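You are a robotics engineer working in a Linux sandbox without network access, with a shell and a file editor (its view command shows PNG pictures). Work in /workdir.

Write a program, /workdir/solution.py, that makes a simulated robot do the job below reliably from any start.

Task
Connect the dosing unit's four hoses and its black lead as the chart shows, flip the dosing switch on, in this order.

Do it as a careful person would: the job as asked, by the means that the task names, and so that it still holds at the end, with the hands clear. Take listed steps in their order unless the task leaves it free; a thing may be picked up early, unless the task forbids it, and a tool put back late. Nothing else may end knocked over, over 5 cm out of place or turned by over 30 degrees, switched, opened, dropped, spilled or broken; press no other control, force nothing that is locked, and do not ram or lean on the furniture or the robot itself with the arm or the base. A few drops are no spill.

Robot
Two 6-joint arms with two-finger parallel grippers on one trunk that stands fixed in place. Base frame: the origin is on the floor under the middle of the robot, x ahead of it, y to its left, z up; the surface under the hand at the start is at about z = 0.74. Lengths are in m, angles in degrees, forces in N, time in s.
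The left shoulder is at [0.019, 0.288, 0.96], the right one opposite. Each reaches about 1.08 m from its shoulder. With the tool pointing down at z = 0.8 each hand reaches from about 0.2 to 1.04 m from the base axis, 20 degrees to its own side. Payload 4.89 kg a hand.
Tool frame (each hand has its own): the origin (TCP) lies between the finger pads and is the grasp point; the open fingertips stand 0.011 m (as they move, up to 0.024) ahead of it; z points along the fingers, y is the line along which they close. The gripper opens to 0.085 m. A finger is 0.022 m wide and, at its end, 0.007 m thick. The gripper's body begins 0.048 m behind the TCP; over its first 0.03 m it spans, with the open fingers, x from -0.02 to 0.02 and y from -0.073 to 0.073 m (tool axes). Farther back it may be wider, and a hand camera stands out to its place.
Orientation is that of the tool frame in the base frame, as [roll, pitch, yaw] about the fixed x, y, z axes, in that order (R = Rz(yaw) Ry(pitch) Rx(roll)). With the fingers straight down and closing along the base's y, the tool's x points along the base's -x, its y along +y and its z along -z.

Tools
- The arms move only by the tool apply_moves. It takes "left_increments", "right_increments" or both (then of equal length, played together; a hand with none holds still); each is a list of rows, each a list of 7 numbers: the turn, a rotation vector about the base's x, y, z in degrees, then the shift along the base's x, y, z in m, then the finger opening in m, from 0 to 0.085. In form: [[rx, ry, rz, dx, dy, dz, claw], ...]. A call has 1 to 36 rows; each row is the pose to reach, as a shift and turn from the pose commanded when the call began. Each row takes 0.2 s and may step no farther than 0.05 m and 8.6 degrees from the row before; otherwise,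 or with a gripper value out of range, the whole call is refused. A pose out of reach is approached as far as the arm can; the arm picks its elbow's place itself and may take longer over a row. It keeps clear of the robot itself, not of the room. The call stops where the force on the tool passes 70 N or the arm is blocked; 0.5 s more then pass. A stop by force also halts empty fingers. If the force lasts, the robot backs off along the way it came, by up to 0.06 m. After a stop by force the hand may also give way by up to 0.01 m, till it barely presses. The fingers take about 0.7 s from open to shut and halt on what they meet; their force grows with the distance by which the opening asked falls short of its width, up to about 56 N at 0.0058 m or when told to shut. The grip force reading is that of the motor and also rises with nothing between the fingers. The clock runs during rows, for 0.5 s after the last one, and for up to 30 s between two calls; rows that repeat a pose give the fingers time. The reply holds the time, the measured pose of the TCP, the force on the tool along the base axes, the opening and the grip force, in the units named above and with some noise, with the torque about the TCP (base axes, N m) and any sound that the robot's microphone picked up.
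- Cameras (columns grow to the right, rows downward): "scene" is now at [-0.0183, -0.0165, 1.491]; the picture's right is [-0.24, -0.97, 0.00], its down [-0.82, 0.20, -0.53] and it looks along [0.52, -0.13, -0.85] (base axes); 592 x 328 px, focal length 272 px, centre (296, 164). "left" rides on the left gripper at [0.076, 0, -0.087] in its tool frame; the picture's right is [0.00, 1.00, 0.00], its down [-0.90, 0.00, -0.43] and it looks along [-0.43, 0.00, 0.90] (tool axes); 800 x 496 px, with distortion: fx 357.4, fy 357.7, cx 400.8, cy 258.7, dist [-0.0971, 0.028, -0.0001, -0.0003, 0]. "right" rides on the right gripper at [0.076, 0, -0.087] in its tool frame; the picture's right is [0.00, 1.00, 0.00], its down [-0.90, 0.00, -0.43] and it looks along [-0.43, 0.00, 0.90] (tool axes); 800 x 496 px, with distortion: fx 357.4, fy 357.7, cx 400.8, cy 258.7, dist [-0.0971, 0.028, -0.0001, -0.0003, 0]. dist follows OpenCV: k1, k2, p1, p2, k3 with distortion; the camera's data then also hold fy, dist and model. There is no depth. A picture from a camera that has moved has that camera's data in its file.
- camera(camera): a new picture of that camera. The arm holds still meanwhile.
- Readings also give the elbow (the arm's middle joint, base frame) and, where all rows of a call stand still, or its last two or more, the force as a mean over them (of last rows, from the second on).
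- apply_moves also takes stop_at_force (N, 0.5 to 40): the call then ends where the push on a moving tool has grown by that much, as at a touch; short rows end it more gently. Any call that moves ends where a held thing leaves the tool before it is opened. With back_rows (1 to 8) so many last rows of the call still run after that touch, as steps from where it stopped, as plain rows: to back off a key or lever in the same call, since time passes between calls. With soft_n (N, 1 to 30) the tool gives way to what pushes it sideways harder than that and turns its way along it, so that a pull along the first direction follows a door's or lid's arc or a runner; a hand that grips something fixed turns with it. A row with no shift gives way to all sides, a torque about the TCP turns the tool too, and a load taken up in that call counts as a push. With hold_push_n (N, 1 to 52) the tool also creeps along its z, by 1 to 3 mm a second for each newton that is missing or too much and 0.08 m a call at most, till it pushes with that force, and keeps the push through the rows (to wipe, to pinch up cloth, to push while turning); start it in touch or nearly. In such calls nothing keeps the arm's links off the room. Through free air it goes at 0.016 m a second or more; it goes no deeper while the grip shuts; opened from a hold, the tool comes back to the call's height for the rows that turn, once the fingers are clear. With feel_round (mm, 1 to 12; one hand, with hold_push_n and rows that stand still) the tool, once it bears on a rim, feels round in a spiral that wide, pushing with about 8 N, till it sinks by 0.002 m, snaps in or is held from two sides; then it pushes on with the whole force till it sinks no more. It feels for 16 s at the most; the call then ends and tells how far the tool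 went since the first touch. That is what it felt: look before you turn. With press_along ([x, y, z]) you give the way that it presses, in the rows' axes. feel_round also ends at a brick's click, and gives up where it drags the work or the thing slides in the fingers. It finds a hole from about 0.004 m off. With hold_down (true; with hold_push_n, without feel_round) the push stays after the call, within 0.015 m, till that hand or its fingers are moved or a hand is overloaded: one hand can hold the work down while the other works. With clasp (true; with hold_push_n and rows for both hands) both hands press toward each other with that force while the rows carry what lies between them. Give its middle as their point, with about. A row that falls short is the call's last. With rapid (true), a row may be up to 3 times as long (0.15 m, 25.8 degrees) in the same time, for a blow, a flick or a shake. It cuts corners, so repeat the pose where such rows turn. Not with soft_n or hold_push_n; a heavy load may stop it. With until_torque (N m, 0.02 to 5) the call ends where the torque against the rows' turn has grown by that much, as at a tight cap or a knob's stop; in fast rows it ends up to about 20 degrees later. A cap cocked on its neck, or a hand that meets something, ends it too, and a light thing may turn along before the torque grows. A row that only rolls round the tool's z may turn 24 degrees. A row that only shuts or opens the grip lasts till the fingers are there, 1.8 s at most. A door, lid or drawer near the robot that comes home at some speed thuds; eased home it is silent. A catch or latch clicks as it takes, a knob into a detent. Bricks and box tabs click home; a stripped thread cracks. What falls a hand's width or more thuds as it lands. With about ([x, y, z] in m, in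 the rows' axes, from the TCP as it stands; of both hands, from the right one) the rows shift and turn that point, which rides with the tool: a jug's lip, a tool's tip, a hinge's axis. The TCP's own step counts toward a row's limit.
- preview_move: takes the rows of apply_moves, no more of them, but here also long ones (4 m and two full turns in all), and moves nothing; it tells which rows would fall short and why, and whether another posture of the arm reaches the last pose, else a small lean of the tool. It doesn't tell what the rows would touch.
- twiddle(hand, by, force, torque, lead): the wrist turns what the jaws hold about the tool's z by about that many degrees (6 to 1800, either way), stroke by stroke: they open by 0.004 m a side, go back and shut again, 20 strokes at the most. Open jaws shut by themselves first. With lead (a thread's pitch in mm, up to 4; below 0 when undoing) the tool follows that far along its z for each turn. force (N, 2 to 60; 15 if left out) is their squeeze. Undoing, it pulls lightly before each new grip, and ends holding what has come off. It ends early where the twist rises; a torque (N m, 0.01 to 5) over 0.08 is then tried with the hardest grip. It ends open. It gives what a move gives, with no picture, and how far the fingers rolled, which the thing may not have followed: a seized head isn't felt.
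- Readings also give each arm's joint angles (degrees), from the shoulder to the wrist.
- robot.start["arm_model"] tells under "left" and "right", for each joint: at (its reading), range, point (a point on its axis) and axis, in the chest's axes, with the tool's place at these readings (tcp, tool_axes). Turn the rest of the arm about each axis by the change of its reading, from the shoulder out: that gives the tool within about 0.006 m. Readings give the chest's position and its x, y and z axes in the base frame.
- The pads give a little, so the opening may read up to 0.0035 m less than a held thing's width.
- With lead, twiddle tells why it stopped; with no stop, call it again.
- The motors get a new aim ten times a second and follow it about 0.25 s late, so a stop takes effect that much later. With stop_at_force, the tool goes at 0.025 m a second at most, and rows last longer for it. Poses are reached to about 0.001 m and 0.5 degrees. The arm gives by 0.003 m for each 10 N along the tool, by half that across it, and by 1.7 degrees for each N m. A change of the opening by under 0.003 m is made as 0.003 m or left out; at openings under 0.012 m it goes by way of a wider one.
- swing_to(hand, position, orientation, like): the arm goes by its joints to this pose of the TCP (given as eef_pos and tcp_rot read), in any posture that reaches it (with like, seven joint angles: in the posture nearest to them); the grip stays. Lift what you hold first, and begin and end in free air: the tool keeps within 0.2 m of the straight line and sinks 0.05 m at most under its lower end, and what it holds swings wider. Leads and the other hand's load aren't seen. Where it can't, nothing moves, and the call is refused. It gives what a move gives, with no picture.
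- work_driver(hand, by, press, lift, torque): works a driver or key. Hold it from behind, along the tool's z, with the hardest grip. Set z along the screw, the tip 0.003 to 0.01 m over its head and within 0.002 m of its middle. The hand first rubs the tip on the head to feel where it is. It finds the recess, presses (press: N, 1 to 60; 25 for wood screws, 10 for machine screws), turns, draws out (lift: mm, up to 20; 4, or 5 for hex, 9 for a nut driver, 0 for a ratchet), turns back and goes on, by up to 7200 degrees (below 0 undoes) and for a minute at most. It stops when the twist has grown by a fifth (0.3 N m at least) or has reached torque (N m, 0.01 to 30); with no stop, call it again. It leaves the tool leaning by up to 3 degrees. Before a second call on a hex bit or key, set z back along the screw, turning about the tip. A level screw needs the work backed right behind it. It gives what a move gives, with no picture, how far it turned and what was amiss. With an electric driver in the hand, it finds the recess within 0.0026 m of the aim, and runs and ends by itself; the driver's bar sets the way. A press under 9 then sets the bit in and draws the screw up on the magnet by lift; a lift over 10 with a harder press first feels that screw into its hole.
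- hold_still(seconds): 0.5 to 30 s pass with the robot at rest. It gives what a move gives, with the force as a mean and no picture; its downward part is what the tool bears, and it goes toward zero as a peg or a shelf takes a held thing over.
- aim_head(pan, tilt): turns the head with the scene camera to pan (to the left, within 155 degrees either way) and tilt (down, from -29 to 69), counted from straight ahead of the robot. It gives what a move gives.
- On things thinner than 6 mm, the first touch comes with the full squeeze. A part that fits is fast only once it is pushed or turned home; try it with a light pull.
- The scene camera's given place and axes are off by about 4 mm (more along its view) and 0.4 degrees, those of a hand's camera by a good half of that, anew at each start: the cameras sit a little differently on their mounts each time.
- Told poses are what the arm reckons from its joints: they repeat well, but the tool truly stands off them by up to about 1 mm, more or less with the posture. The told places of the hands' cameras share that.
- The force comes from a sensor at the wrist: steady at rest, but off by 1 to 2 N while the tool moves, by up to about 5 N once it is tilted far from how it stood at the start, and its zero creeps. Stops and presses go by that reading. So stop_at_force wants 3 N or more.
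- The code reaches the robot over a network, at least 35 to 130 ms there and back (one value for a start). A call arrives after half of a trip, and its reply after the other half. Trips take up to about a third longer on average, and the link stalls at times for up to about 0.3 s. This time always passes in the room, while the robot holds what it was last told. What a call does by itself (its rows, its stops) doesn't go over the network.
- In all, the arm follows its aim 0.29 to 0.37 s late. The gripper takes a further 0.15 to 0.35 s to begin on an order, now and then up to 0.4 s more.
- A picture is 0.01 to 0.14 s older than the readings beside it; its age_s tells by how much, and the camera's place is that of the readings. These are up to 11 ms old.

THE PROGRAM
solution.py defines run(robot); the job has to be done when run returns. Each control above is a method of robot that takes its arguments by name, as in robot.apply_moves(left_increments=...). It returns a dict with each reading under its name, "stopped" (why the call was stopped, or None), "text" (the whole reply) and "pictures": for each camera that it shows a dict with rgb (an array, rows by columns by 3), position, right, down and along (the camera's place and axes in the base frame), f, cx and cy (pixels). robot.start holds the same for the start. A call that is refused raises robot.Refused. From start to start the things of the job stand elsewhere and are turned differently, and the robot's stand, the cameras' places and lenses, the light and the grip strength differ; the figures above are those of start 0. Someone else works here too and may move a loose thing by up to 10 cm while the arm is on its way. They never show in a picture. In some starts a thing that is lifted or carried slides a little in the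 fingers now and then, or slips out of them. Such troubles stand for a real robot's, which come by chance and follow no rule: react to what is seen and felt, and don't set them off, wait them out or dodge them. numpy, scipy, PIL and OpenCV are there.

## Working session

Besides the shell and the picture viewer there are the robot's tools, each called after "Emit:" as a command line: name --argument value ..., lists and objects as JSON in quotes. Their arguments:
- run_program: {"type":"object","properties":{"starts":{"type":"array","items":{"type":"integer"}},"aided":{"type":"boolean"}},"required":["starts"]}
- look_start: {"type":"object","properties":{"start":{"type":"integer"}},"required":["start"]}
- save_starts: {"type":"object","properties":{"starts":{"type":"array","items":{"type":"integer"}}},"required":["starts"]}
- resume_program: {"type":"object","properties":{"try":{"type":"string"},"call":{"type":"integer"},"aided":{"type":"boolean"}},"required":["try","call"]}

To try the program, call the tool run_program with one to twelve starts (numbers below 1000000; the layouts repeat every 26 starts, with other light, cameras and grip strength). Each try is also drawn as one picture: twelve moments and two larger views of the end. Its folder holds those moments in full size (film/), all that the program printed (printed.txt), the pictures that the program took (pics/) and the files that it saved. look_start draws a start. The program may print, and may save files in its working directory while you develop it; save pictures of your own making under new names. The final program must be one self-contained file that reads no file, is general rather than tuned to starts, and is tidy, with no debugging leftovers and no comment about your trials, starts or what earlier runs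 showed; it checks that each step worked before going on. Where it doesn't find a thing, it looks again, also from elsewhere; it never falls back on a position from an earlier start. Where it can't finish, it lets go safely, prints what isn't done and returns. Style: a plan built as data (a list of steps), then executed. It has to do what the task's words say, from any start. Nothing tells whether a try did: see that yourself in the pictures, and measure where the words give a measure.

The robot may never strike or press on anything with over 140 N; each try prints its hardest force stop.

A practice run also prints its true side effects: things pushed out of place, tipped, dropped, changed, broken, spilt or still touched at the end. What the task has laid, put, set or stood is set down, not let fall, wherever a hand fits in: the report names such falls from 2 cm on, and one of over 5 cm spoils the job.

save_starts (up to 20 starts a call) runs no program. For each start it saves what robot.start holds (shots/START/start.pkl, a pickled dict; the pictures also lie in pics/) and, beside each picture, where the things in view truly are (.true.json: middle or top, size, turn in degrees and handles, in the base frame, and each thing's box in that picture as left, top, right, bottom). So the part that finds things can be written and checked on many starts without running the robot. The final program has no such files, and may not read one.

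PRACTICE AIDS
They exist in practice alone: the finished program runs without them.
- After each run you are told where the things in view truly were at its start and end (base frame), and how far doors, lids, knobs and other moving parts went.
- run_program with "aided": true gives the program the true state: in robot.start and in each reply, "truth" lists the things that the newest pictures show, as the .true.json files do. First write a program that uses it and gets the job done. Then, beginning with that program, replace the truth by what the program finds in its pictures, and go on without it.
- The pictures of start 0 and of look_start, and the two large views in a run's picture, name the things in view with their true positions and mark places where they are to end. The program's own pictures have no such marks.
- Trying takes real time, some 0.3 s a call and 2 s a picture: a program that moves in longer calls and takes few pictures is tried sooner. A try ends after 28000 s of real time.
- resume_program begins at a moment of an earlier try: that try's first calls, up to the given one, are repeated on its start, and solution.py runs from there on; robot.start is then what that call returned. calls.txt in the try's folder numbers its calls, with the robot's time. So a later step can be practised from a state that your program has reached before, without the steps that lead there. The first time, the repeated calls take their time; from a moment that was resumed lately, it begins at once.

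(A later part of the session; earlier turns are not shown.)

```bash
cd /workdir; ls; ls runs; ls runs/010_start26 runs/010_start26/pics; cat geo.py; cat exp_base.py; cat mont.py; cat solution.py
```

```text
exp_base.py
geo.py
mont.py
pics
runs
shots
solution.py
start0
v
002_start1
004_start0
005_start0
006_start0
007_start0
008_start0
009_start0
010_start26
010_start27
010_start28
010_start29
010_start30
010_start31
010_start32
010_start33
010_start34
010_start35
010_start36
010_start37
runs/010_start26:
calls.txt
film
film.png
pics
printed.txt
solution.py
truth.json

runs/010_start26/pics:
000_left.json
000_left.png
000_right.json
000_right.png
000_scene.json
000_scene.png
003_left.json
003_left.png
004_right.json
004_right.png
008_left.json
008_left.png
011_left.json
011_left.png
014_left.json
014_left.png
import numpy as np, cv2, json, pickle
def load(png):
    j=json.load(open(png[:-4]+'.json')); j={k:(np.array(v) if isinstance(v,list) else v) for k,v in j.items()}
    j['rgb']=cv2.imread(png)[:,:,::-1].copy(); return j
def K(p): return np.array([[p['f'],0,p['cx']],[0,p.get('fy',p['f']),p['cy']],[0,0,1]])
def ray(p,uv):
    n=cv2.undistortPointsIter(np.array(uv,float).reshape(-1,1,2),K(p),np.array(p.get('dist',np.zeros(5)),float),None,None,(3,30,1e-9)).reshape(-1,2)
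    d=n[:,:1]*p['right']+n[:,1:]*p['down']+p['along']; return d/np.linalg.norm(d,axis=1,keepdims=True)
def hit(p,uv,ax,val):
    d=ray(p,uv); t=(val-p['position'][ax])/d[:,ax]; return p['position']+d*t[:,None]
def proj(p,X):
    X=np.array(X,float).reshape(-1,3)-p['position']; c=np.stack([X@p['right'],X@p['down'],X@p['along']],1)
    return cv2.projectPoints(c,np.zeros(3),np.zeros(3),K(p),np.array(p.get('dist',np.zeros(5)),float))[0].reshape(-1,2)
def tri(obs):
    A=np.zeros((3,3));b=np.zeros(3)
    for p,uv in obs:
        d=ray(p,uv)[0];M=np.eye(3)-np.outer(d,d);A+=M;b+=M@p['position']
    X=np.linalg.solve(A,b); return X,[np.round(proj(p,X)[0]-uv,1) for p,uv in obs]
def rect(p,o,u,v,w,h,res):
    a,b=np.meshgrid(np.arange(w)*res,np.arange(h)*res)
    X=np.array(o)+a[...,None]*np.array(u)+b[...,None]*np.array(v)
    uv=proj(p,X).reshape(h,w,2).astype(np.float32)
    return cv2.remap(p['rgb'],uv[...,0],uv[...,1],cv2.INTER_CUBIC)
import numpy as np, cv2, pickle
from scipy.spatial.transform import Rotation as Rot
np.set_printoptions(precision=4,suppress=True,linewidth=200)
def pose(r, h):
    return np.array(r[h+'_eef_pos'], float), Rot.from_euler('xyz', r[h+'_tcp_rot'], degrees=True)

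def tool(yaw, tilt):
    return Rot.from_euler('z', yaw, degrees=True)*Rot.from_euler('y', -tilt, degrees=True)*Rot.from_euler('xyz',[180,0,180],degrees=True)

class B:
    def __init__(s, robot):
        s.robot=robot; s.r=robot.start; s.n=0; s.truth=robot.start.get('truth')
    def show(s,h,tag=''):
        r=s.r
        std=('clock','left_','right_','chest','head','left joints','right joints')
        print(tag,r['clock'],h,r[h+'_eef_pos'],r[h+'_tcp_rot'],'F',r[h+'_force'],'M',r[h+'_moment'],'w',r[h+'_grip_width'],r[h+'_grip_force'],r['stopped'],[l for l in r['text'].split('\n') if not l.startswith(std)])
    def go(s,h,p,R,claw,step=0.03,astep=7,hold=0,**kw):
        p0,R0=pose(s.r,h)
        d=np.array(p)-p0; w=np.degrees((R*R0.inv()).as_rotvec())
        n=max(1,int(np.ceil(max(np.linalg.norm(d)/step,np.linalg.norm(w)/astep))))
        rows=[[*(w*k/n),*(d*k/n),claw] for k in range(1,n+1)]
        rows+=rows[-1:]*hold
        s.r=s.robot.apply_moves(**{h+'_increments':rows},**kw)
        s.show(h,'go')
    def rel(s,h,d,claw,n=1,**kw):
        rows=[[0,0,0,*(np.array(d)*k/n),claw] for k in range(1,n+1)]
        s.r=s.robot.apply_moves(**{h+'_increments':rows},**kw)
        s.show(h,'rel')
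    def pic(s,c):
        r=s.robot.camera(camera=c)
        s.truth=r.get('truth')
        return r
TILT=20
def offs(yaw):
    t=np.radians(TILT)
    f=np.array([np.cos(np.radians(yaw)),np.sin(np.radians(yaw)),0])
    return f*(-0.0235*np.sin(t)-0.001)+np.array([0,0,0.0235*np.cos(t)+0.011*np.sin(t)-0.007])
def pick(b,h,c,yaw,w=0.035):
    f=np.array([np.cos(np.radians(yaw)),np.sin(np.radians(yaw)),0])
    p=np.array(c)+offs(yaw); p[2]=0.7485+offs(yaw)[2]
    b.go(h,p+[0,0,0.1],tool(yaw,TILT),w)
    b.go(h,p+[0,0,0.02],tool(yaw,TILT),w)
    b.go(h,p,tool(yaw,TILT),w,step=0.01,stop_at_force=6)
    b.rel(h,[0,0,0],0.0)
    b.pic(h)
    b.rel(h,[0,0,0.08],0.0,n=4)
    b.pic(h)
def probe(b,h,p,depth,offsets):
    for dy,dz in offsets:
        b.go(h,p+[-0.006,dy/1000,dz/1000],tool(0,TILT),0,hold=1)
        b.go(h,p+[-0.006,dy/1000,dz/1000],tool(0,TILT),0,hold=1)
        print('OFFSET',dy,dz)
        b.rel(h,[depth,0,0],0,n=int(depth/0.001),stop_at_force=10)
        b.rel(h,[-depth,0,0],0,n=3)
def home(b,h):
    for k in range(25):
        b.rel(h,[0.0015,0,0],0,n=1)
        if b.r[h+'_force'][0]<-55 or 'heard' in b.r['text']: break
def side(b,o,target,yaw,dist=0.06):
    f=np.array([np.cos(np.radians(yaw)),np.sin(np.radians(yaw)),0])
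    b.go(o,np.array(target)-f*dist+[0,0,0.12],tool(yaw,25),0.085)
    b.go(o,np.array(target)-f*dist+[0,0,0.02],tool(yaw,25),0.085)
def push_fb(b,h,R,step=0.002,n=20,lim=52,dpitch=0):
    r=b.robot.hold_still(seconds=0.5); F0=np.array(r[h+'_mean force']); M0=np.array(r[h+'_moment']); b.r=r
    print('bias',F0,M0)
    for k in range(n):
        p,Rm=pose(b.r,h); F=np.array(b.r[h+'_force'])-F0
        w=np.degrees((R*Rm.inv()).as_rotvec())
        d=[step,0.6*F[1]/6700,0.6*F[2]/4000]
        b.r=b.robot.apply_moves(**{h+'_increments':[[*w,*d,0]]},about=[0.03,0,-0.019])
        b.show(h,'fb')
        if b.r[h+'_force'][0]<-lim or 'heard' in b.r['text']: break
import cv2,sys,numpy as np
def mont(ims,cols,out,scale=1):
    ims=[cv2.imread(i) if isinstance(i,str) else i for i in ims]
    h=max(i.shape[0] for i in ims); w=max(i.shape[1] for i in ims)
    rows=(len(ims)+cols-1)//cols
    M=np.zeros((rows*h,cols*w,3),np.uint8)
    for k,i in enumerate(ims):
        M[k//cols*h:k//cols*h+i.shape[0],k%cols*w:k%cols*w+i.shape[1]]=i
    if scale!=1: M=cv2.resize(M,None,fx=scale,fy=scale,interpolation=cv2.INTER_CUBIC if scale>1 else cv2.INTER_AREA)
    cv2.imwrite(out,M)
if __name__=='__main__':
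    mont(sys.argv[4:],int(sys.argv[2]),sys.argv[1],float(sys.argv[3]))
import numpy as np, cv2, pickle
from scipy.spatial.transform import Rotation as Rot
np.set_printoptions(precision=4,suppress=True,linewidth=200)
def pose(r, h):
    return np.array(r[h+'_eef_pos'], float), Rot.from_euler('xyz', r[h+'_tcp_rot'], degrees=True)

def tool(yaw, tilt):
    return Rot.from_euler('z', yaw, degrees=True)*Rot.from_euler('y', -tilt, degrees=True)*Rot.from_euler('xyz',[180,0,180],degrees=True)

class B:
    def __init__(s, robot):
        s.robot=robot; s.r=robot.start; s.n=0; s.truth=robot.start.get('truth')
    def show(s,h,tag=''):
        r=s.r
        std=('clock','left_','right_','chest','head','left joints','right joints')
        print(tag,r['clock'],h,r[h+'_eef_pos'],r[h+'_tcp_rot'],'F',r[h+'_force'],'M',r[h+'_moment'],'w',r[h+'_grip_width'],r[h+'_grip_force'],r['stopped'],[l for l in r['text'].split('\n') if not l.startswith(std)])
    def go(s,h,p,R,claw,step=0.03,astep=7,hold=0,**kw):
        p0,R0=pose(s.r,h)
        d=np.array(p)-p0; w=np.degrees((R*R0.inv()).as_rotvec())
        n=max(1,int(np.ceil(max(np.linalg.norm(d)/step,np.linalg.norm(w)/astep))))
        rows=[[*(w*k/n),*(d*k/n),claw] for k in range(1,n+1)]
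        rows+=rows[-1:]*hold
        s.r=s.robot.apply_moves(**{h+'_increments':rows},**kw)
        s.show(h,'go')
    def rel(s,h,d,claw,n=1,**kw):
        rows=[[0,0,0,*(np.array(d)*k/n),claw] for k in range(1,n+1)]
        s.r=s.robot.apply_moves(**{h+'_increments':rows},**kw)
        s.show(h,'rel')
    def pic(s,c):
        r=s.robot.camera(camera=c)
        s.truth=r.get('truth')
        return r
TILT=20
def offs(yaw):
    t=np.radians(TILT)
    f=np.array([np.cos(np.radians(yaw)),np.sin(np.radians(yaw)),0])
    return f*(-0.0235*np.sin(t)-0.001)+np.array([0,0,0.0235*np.cos(t)+0.011*np.sin(t)-0.007])
def pick(b,h,c,yaw,w=0.035):
    f=np.array([np.cos(np.radians(yaw)),np.sin(np.radians(yaw)),0])
    p=np.array(c)+offs(yaw); p[2]=0.7485+offs(yaw)[2]
    b.go(h,p+[0,0,0.1],tool(yaw,TILT),w)
    b.go(h,p+[0,0,0.02],tool(yaw,TILT),w)
    b.go(h,p,tool(yaw,TILT),w,step=0.01,stop_at_force=6)
    b.rel(h,[0,0,0],0.0)
    b.pic(h)
    b.rel(h,[0,0,0.08],0.0,n=4)
    b.pic(h)
def probe(b,h,p,depth,offsets):
    for dy,dz in offsets:
        b.go(h,p+[-0.006,dy/1000,dz/1000],tool(0,TILT),0,hold=1)
        b.go(h,p+[-0.006,dy/1000,dz/1000],tool(0,TILT),0,hold=1)
        print('OFFSET',dy,dz)
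        b.rel(h,[depth,0,0],0,n=int(depth/0.001),stop_at_force=10)
        b.rel(h,[-depth,0,0],0,n=3)
def home(b,h):
    for k in range(25):
        b.rel(h,[0.0015,0,0],0,n=1)
        if b.r[h+'_force'][0]<-55 or 'heard' in b.r['text']: break
def side(b,o,target,yaw,dist=0.06):
    f=np.array([np.cos(np.radians(yaw)),np.sin(np.radians(yaw)),0])
    b.go(o,np.array(target)-f*dist+[0,0,0.12],tool(yaw,25),0.085)
    b.go(o,np.array(target)-f*dist+[0,0,0.02],tool(yaw,25),0.085)
def push_fb(b,h,R,step=0.002,n=20,lim=52,dpitch=0):
    r=b.robot.hold_still(seconds=0.5); F0=np.array(r[h+'_mean force']); M0=np.array(r[h+'_moment']); b.r=r
    print('bias',F0,M0)
    for k in range(n):
        p,Rm=pose(b.r,h); F=np.array(b.r[h+'_force'])-F0
        w=np.degrees((R*Rm.inv()).as_rotvec())
        d=[step,0.6*F[1]/6700,0.6*F[2]/4000]
        b.r=b.robot.apply_moves(**{h+'_increments':[[*w,*d,0]]},about=[0.03,0,-0.019])
        b.show(h,'fb')
        if b.r[h+'_force'][0]<-lim or 'heard' in b.r['text']: break
import json
def run(robot):
    b=B(robot)
    T=robot.start['truth']; json.dump(T,open('truth.json','w'))
    sw=[t['pivot'] for t in T if 'pivot' in t][0]; fx=sw[0]-0.061; y0=sw[1]
    b.go('right',[0.36,-0.25,1.03],tool(0,25),0.085,step=0.045)
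    b.go('left',[0.36,0.12,1.03],tool(0,25),0.085,step=0.045)
    b.pic('left'); b.pic('right')
    b.go('right',[0.40,-0.45,1.05],tool(0,0),0.085,step=0.045)
    b.go('left',[fx-0.074,y0+0.12,1.03],tool(0,-12),0.085,step=0.045)
    b.pic('left')
    pl=[t for t in T if t['name']=='black plug']
    c=max(pl,key=lambda t:t['centre'][1])['centre']
    b.go('left',[c[0],c[1]-0.02,0.90],tool(90,23),0.03,step=0.045,astep=8.5)
    b.go('left',[c[0],c[1]-0.02,0.83],tool(90,23),0.03,step=0.045)
    b.pic('left')
    cp=[t for t in T if 'coupling' in t['name'] and t['centre'][0]<fx-0.09 and t['centre'][1]>y0+0.2]
    c=cp[(len(cp)//2)%len(cp)]['centre']
    b.go('left',[c[0],c[1]-0.01,0.83],tool(90,23),0.03,step=0.045)
    b.pic('left')
```

View /workdir/start0/pics/000_scene.png

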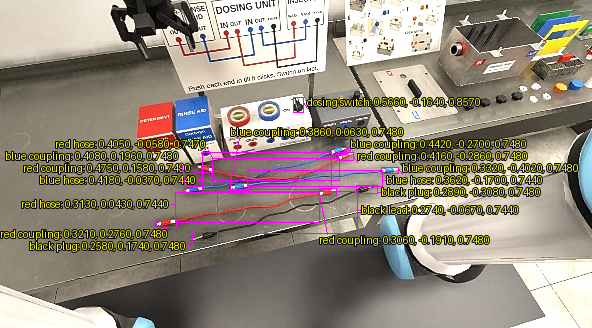

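```bash
cd /workdir; python3 mont.py v/a.png 2 1 runs/010_start{26,27,28,29,30,31}/pics/008_left.png; python3 mont.py v/b.png 2 1 runs/010_start{32,33,34,35,36,37}/pics/008_left.png; python3 mont.py v/c.png 2 1 runs/010_start{26,27,28}/pics/00{3_left,4_right}.png
```

```text
(no output)
```

View /workdir/v/a.png

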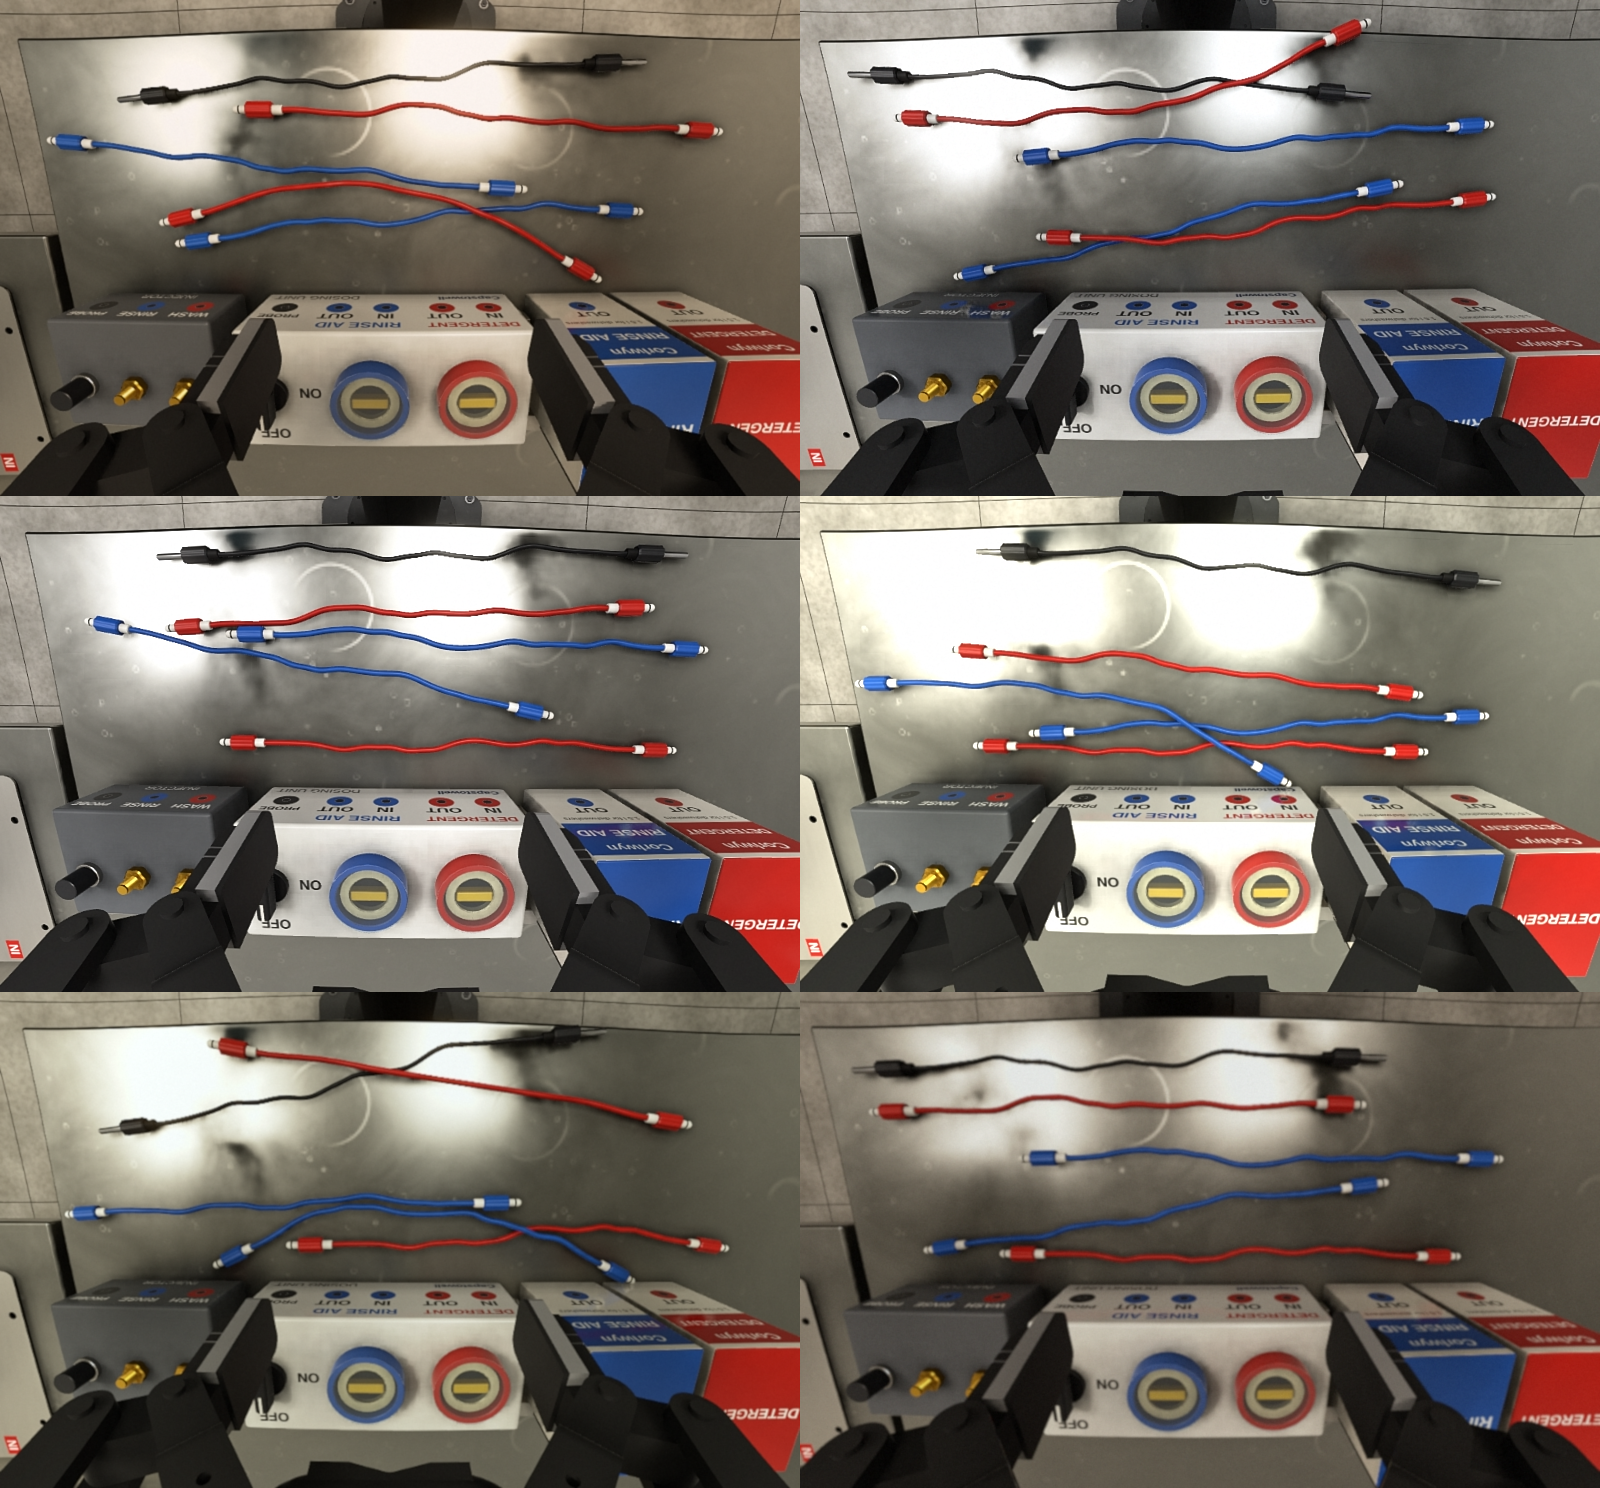

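View /workdir/v/b.png

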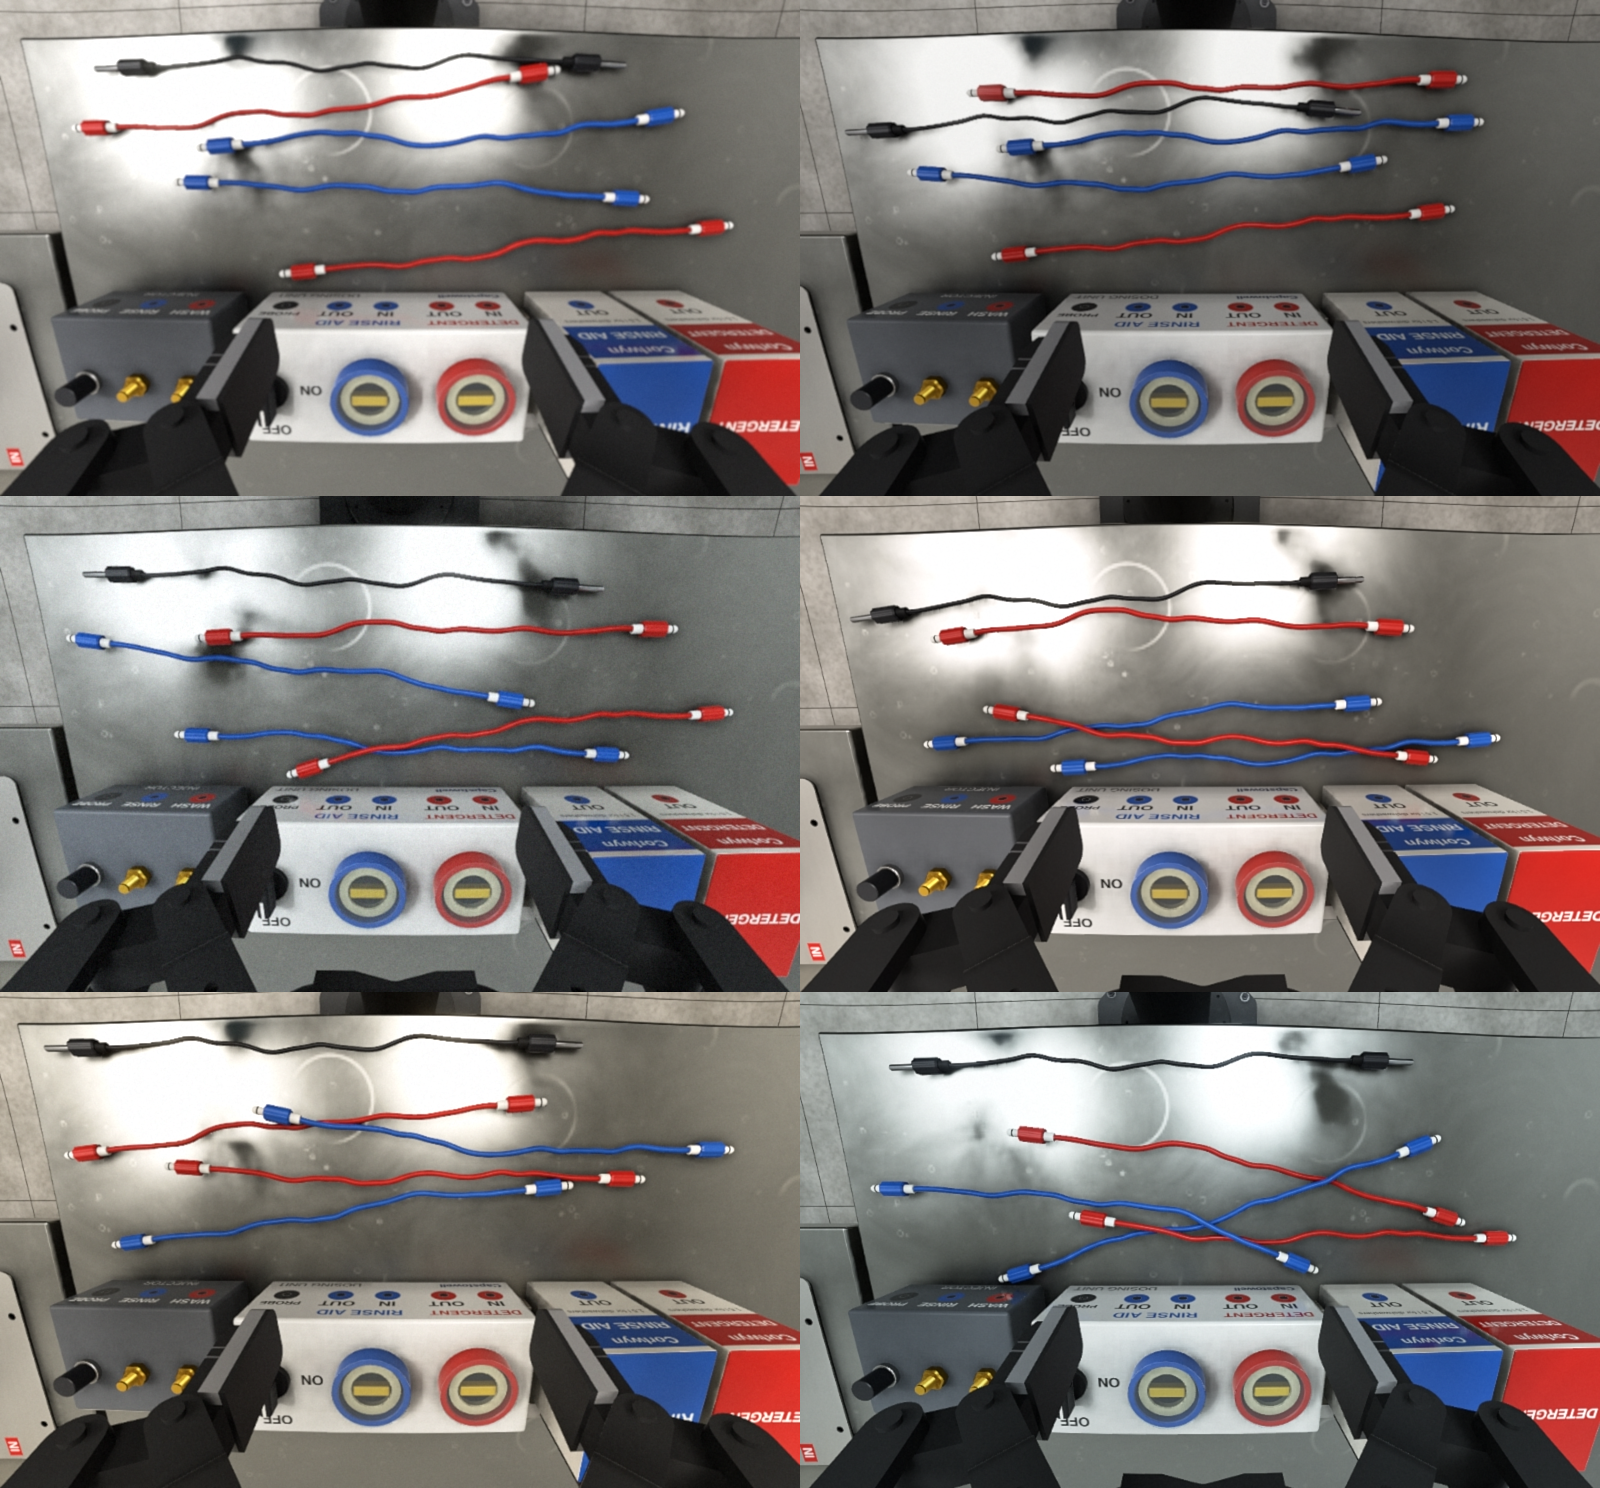

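View /workdir/v/c.png

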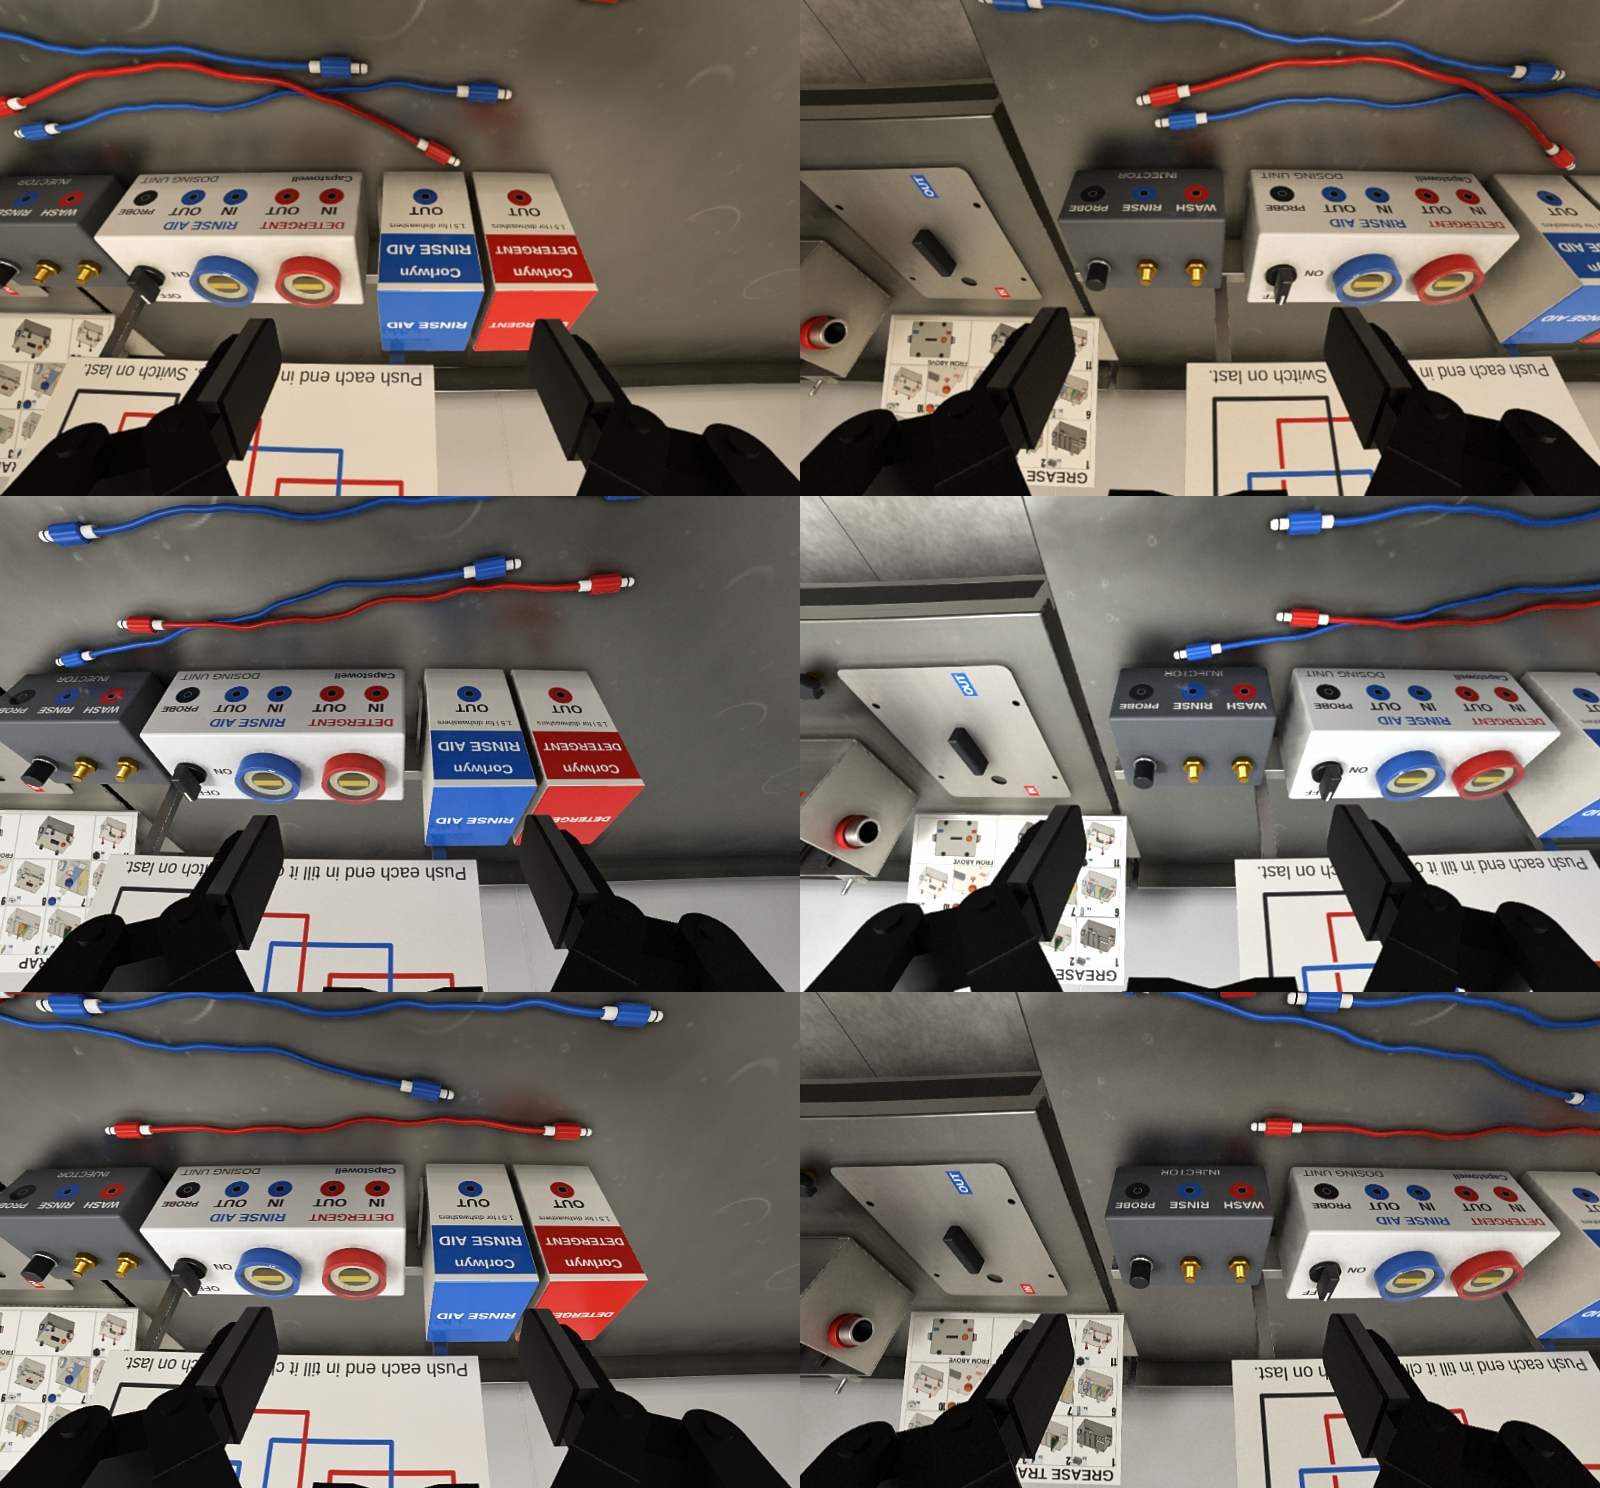

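```bash
cd /workdir; python3 mont.py v/a.png 3 0.66 runs/010_start{26,27,28,29,30,31}/pics/01{1,4}_left.png
```

```text
[ WARN:0@0.067] global loadsave.cpp:275 findDecoder imread_('runs/010_start27/pics/011_left.png'): can't open/read file: check file path/integrity
[ WARN:0@0.086] global loadsave.cpp:275 findDecoder imread_('runs/010_start28/pics/011_left.png'): can't open/read file: check file path/integrity
[ WARN:0@0.104] global loadsave.cpp:275 findDecoder imread_('runs/010_start29/pics/011_left.png'): can't open/read file: check file path/integrity
[ WARN:0@0.122] global loadsave.cpp:275 findDecoder imread_('runs/010_start30/pics/011_left.png'): can't open/read file: check file path/integrity
[ WARN:0@0.139] global loadsave.cpp:275 findDecoder imread_('runs/010_start31/pics/011_left.png'): can't open/read file: check file path/integrity
Traceback (most recent call last):
  File "/workdir/mont.py", line 12, in <module>
    mont(sys.argv[4:],int(sys.argv[2]),sys.argv[1],float(sys.argv[3]))
    ~~~~^^^^^^^^^^^^^^^^^^^^^^^^^^^^^^^^^^^^^^^^^^^^^^^^^^^^^^^^^^^^^^
  File "/workdir/mont.py", line 4, in mont
    h=max(i.shape[0] for i in ims); w=max(i.shape[1] for i in ims)
  File "/workdir/mont.py", line 4, in <genexpr>
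    h=max(i.shape[0] for i in ims); w=max(i.shape[1] for i in ims)
          ^^^^^^^
AttributeError: 'NoneType' object has no attribute 'shape'
```

View /workdir/v/a.png

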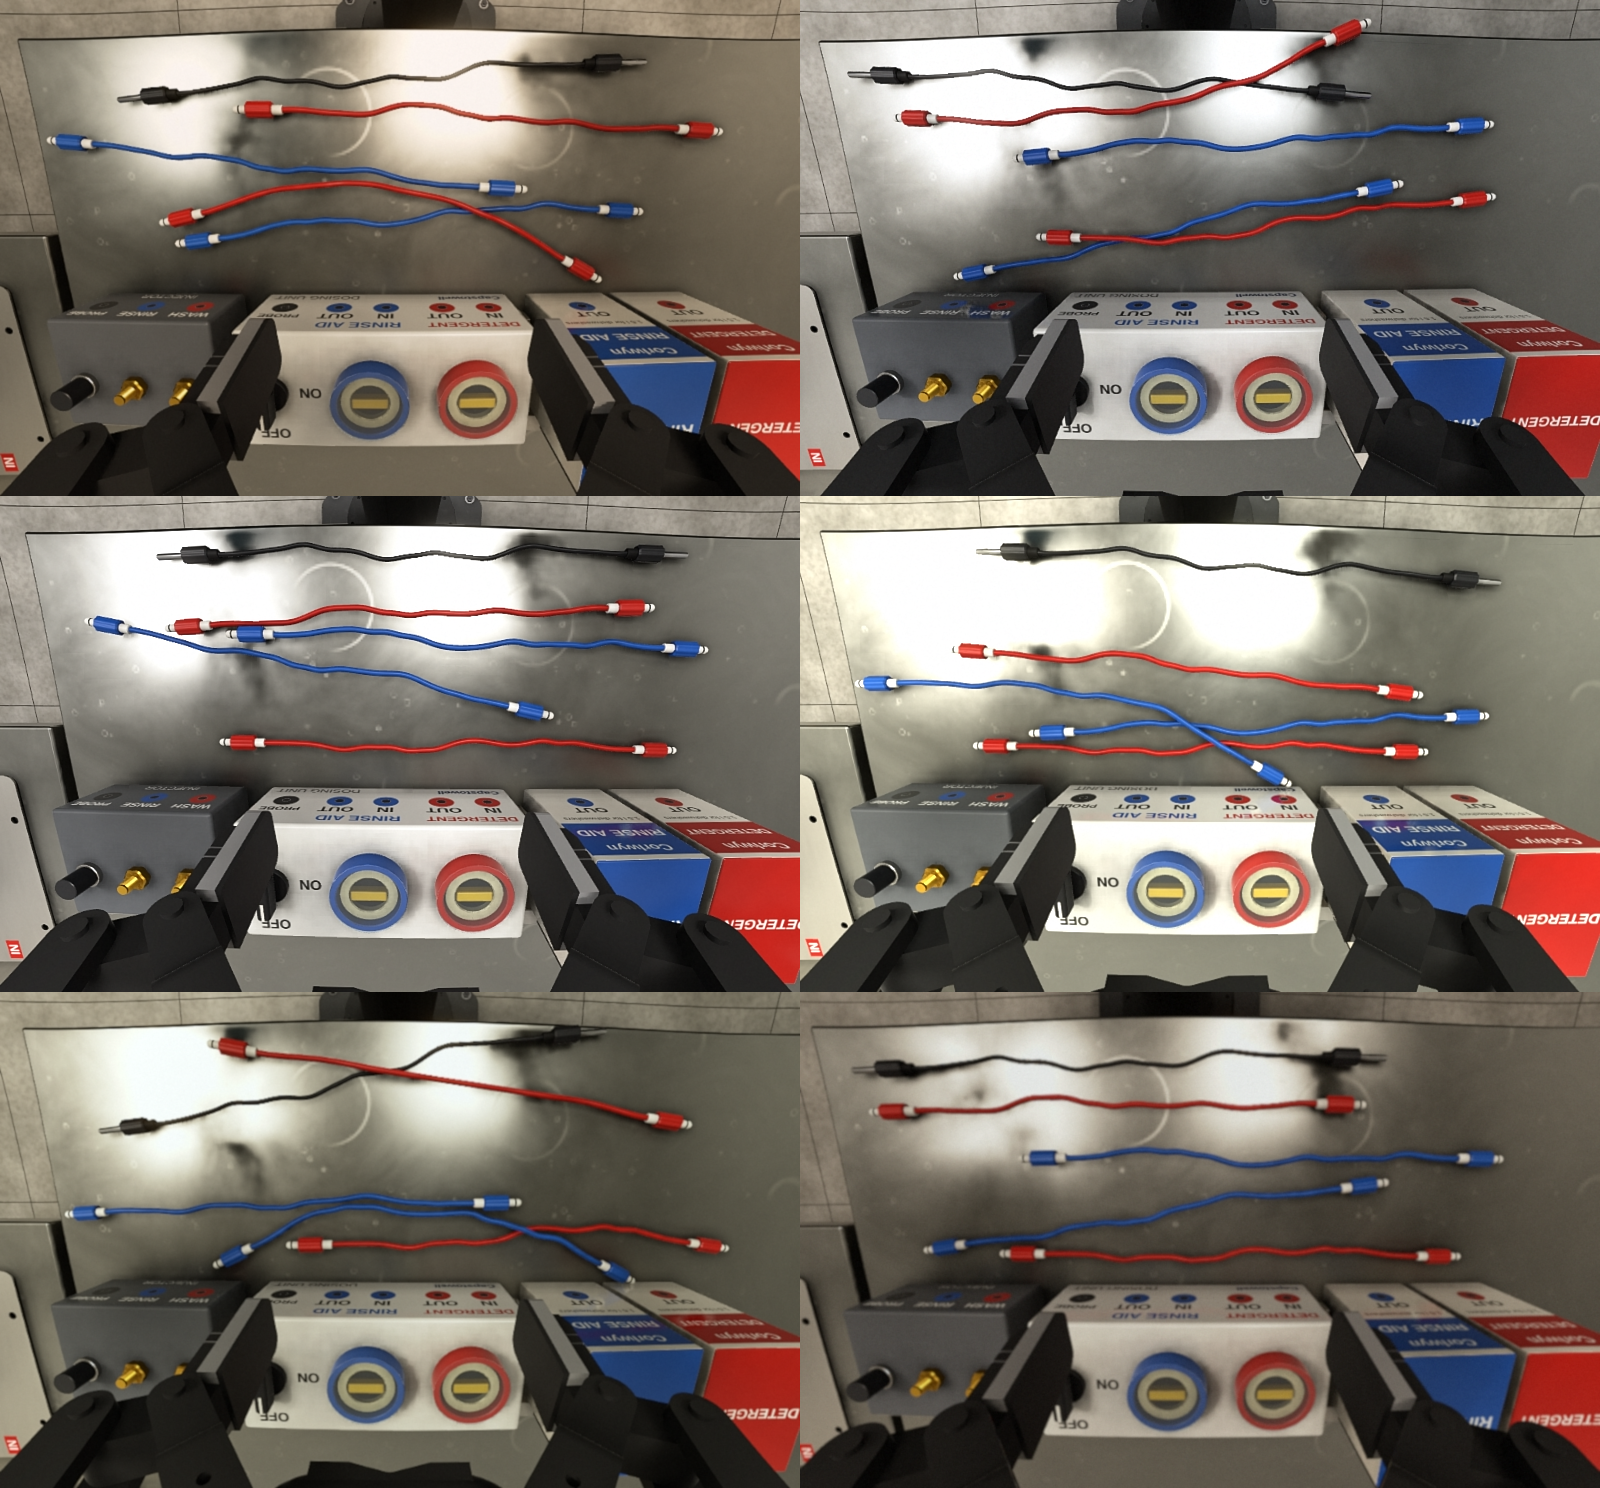

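```bash
cd /workdir; f=""; for s in 26 27 28 29 30 31; do f="$f $(ls runs/010_start$s/pics/*_left.png | tail -2)"; done; python3 mont.py v/d.png 3 0.66 $f; cat runs/010_start26/calls.txt | head -20; cat runs/010_start26/pics/008_left.json
```

```text
1 1.5 s apply_moves
2 3.1 s apply_moves
3 3.1 s camera
4 3.2 s camera
5 4.8 s apply_moves
6 6.6 s apply_moves
7 6.7 s camera
8 9.7 s apply_moves
9 10.7 s apply_moves
10 10.8 s camera
11 12.0 s apply_moves
12 12.1 s camera
{"position": [0.3737, -0.0437, 1.1307], "right": [0.0029, 1.0, 0.0047], "down": [0.9741, -0.0038, 0.2263], "along": [0.2263, 0.004, -0.9741], "f": 357.4, "cx": 400.8, "cy": 258.7, "fy": 357.7, "dist": [-0.0971, 0.028, -0.0001, -0.0003, 0], "model": "radial", "age_s": 0.031}
```

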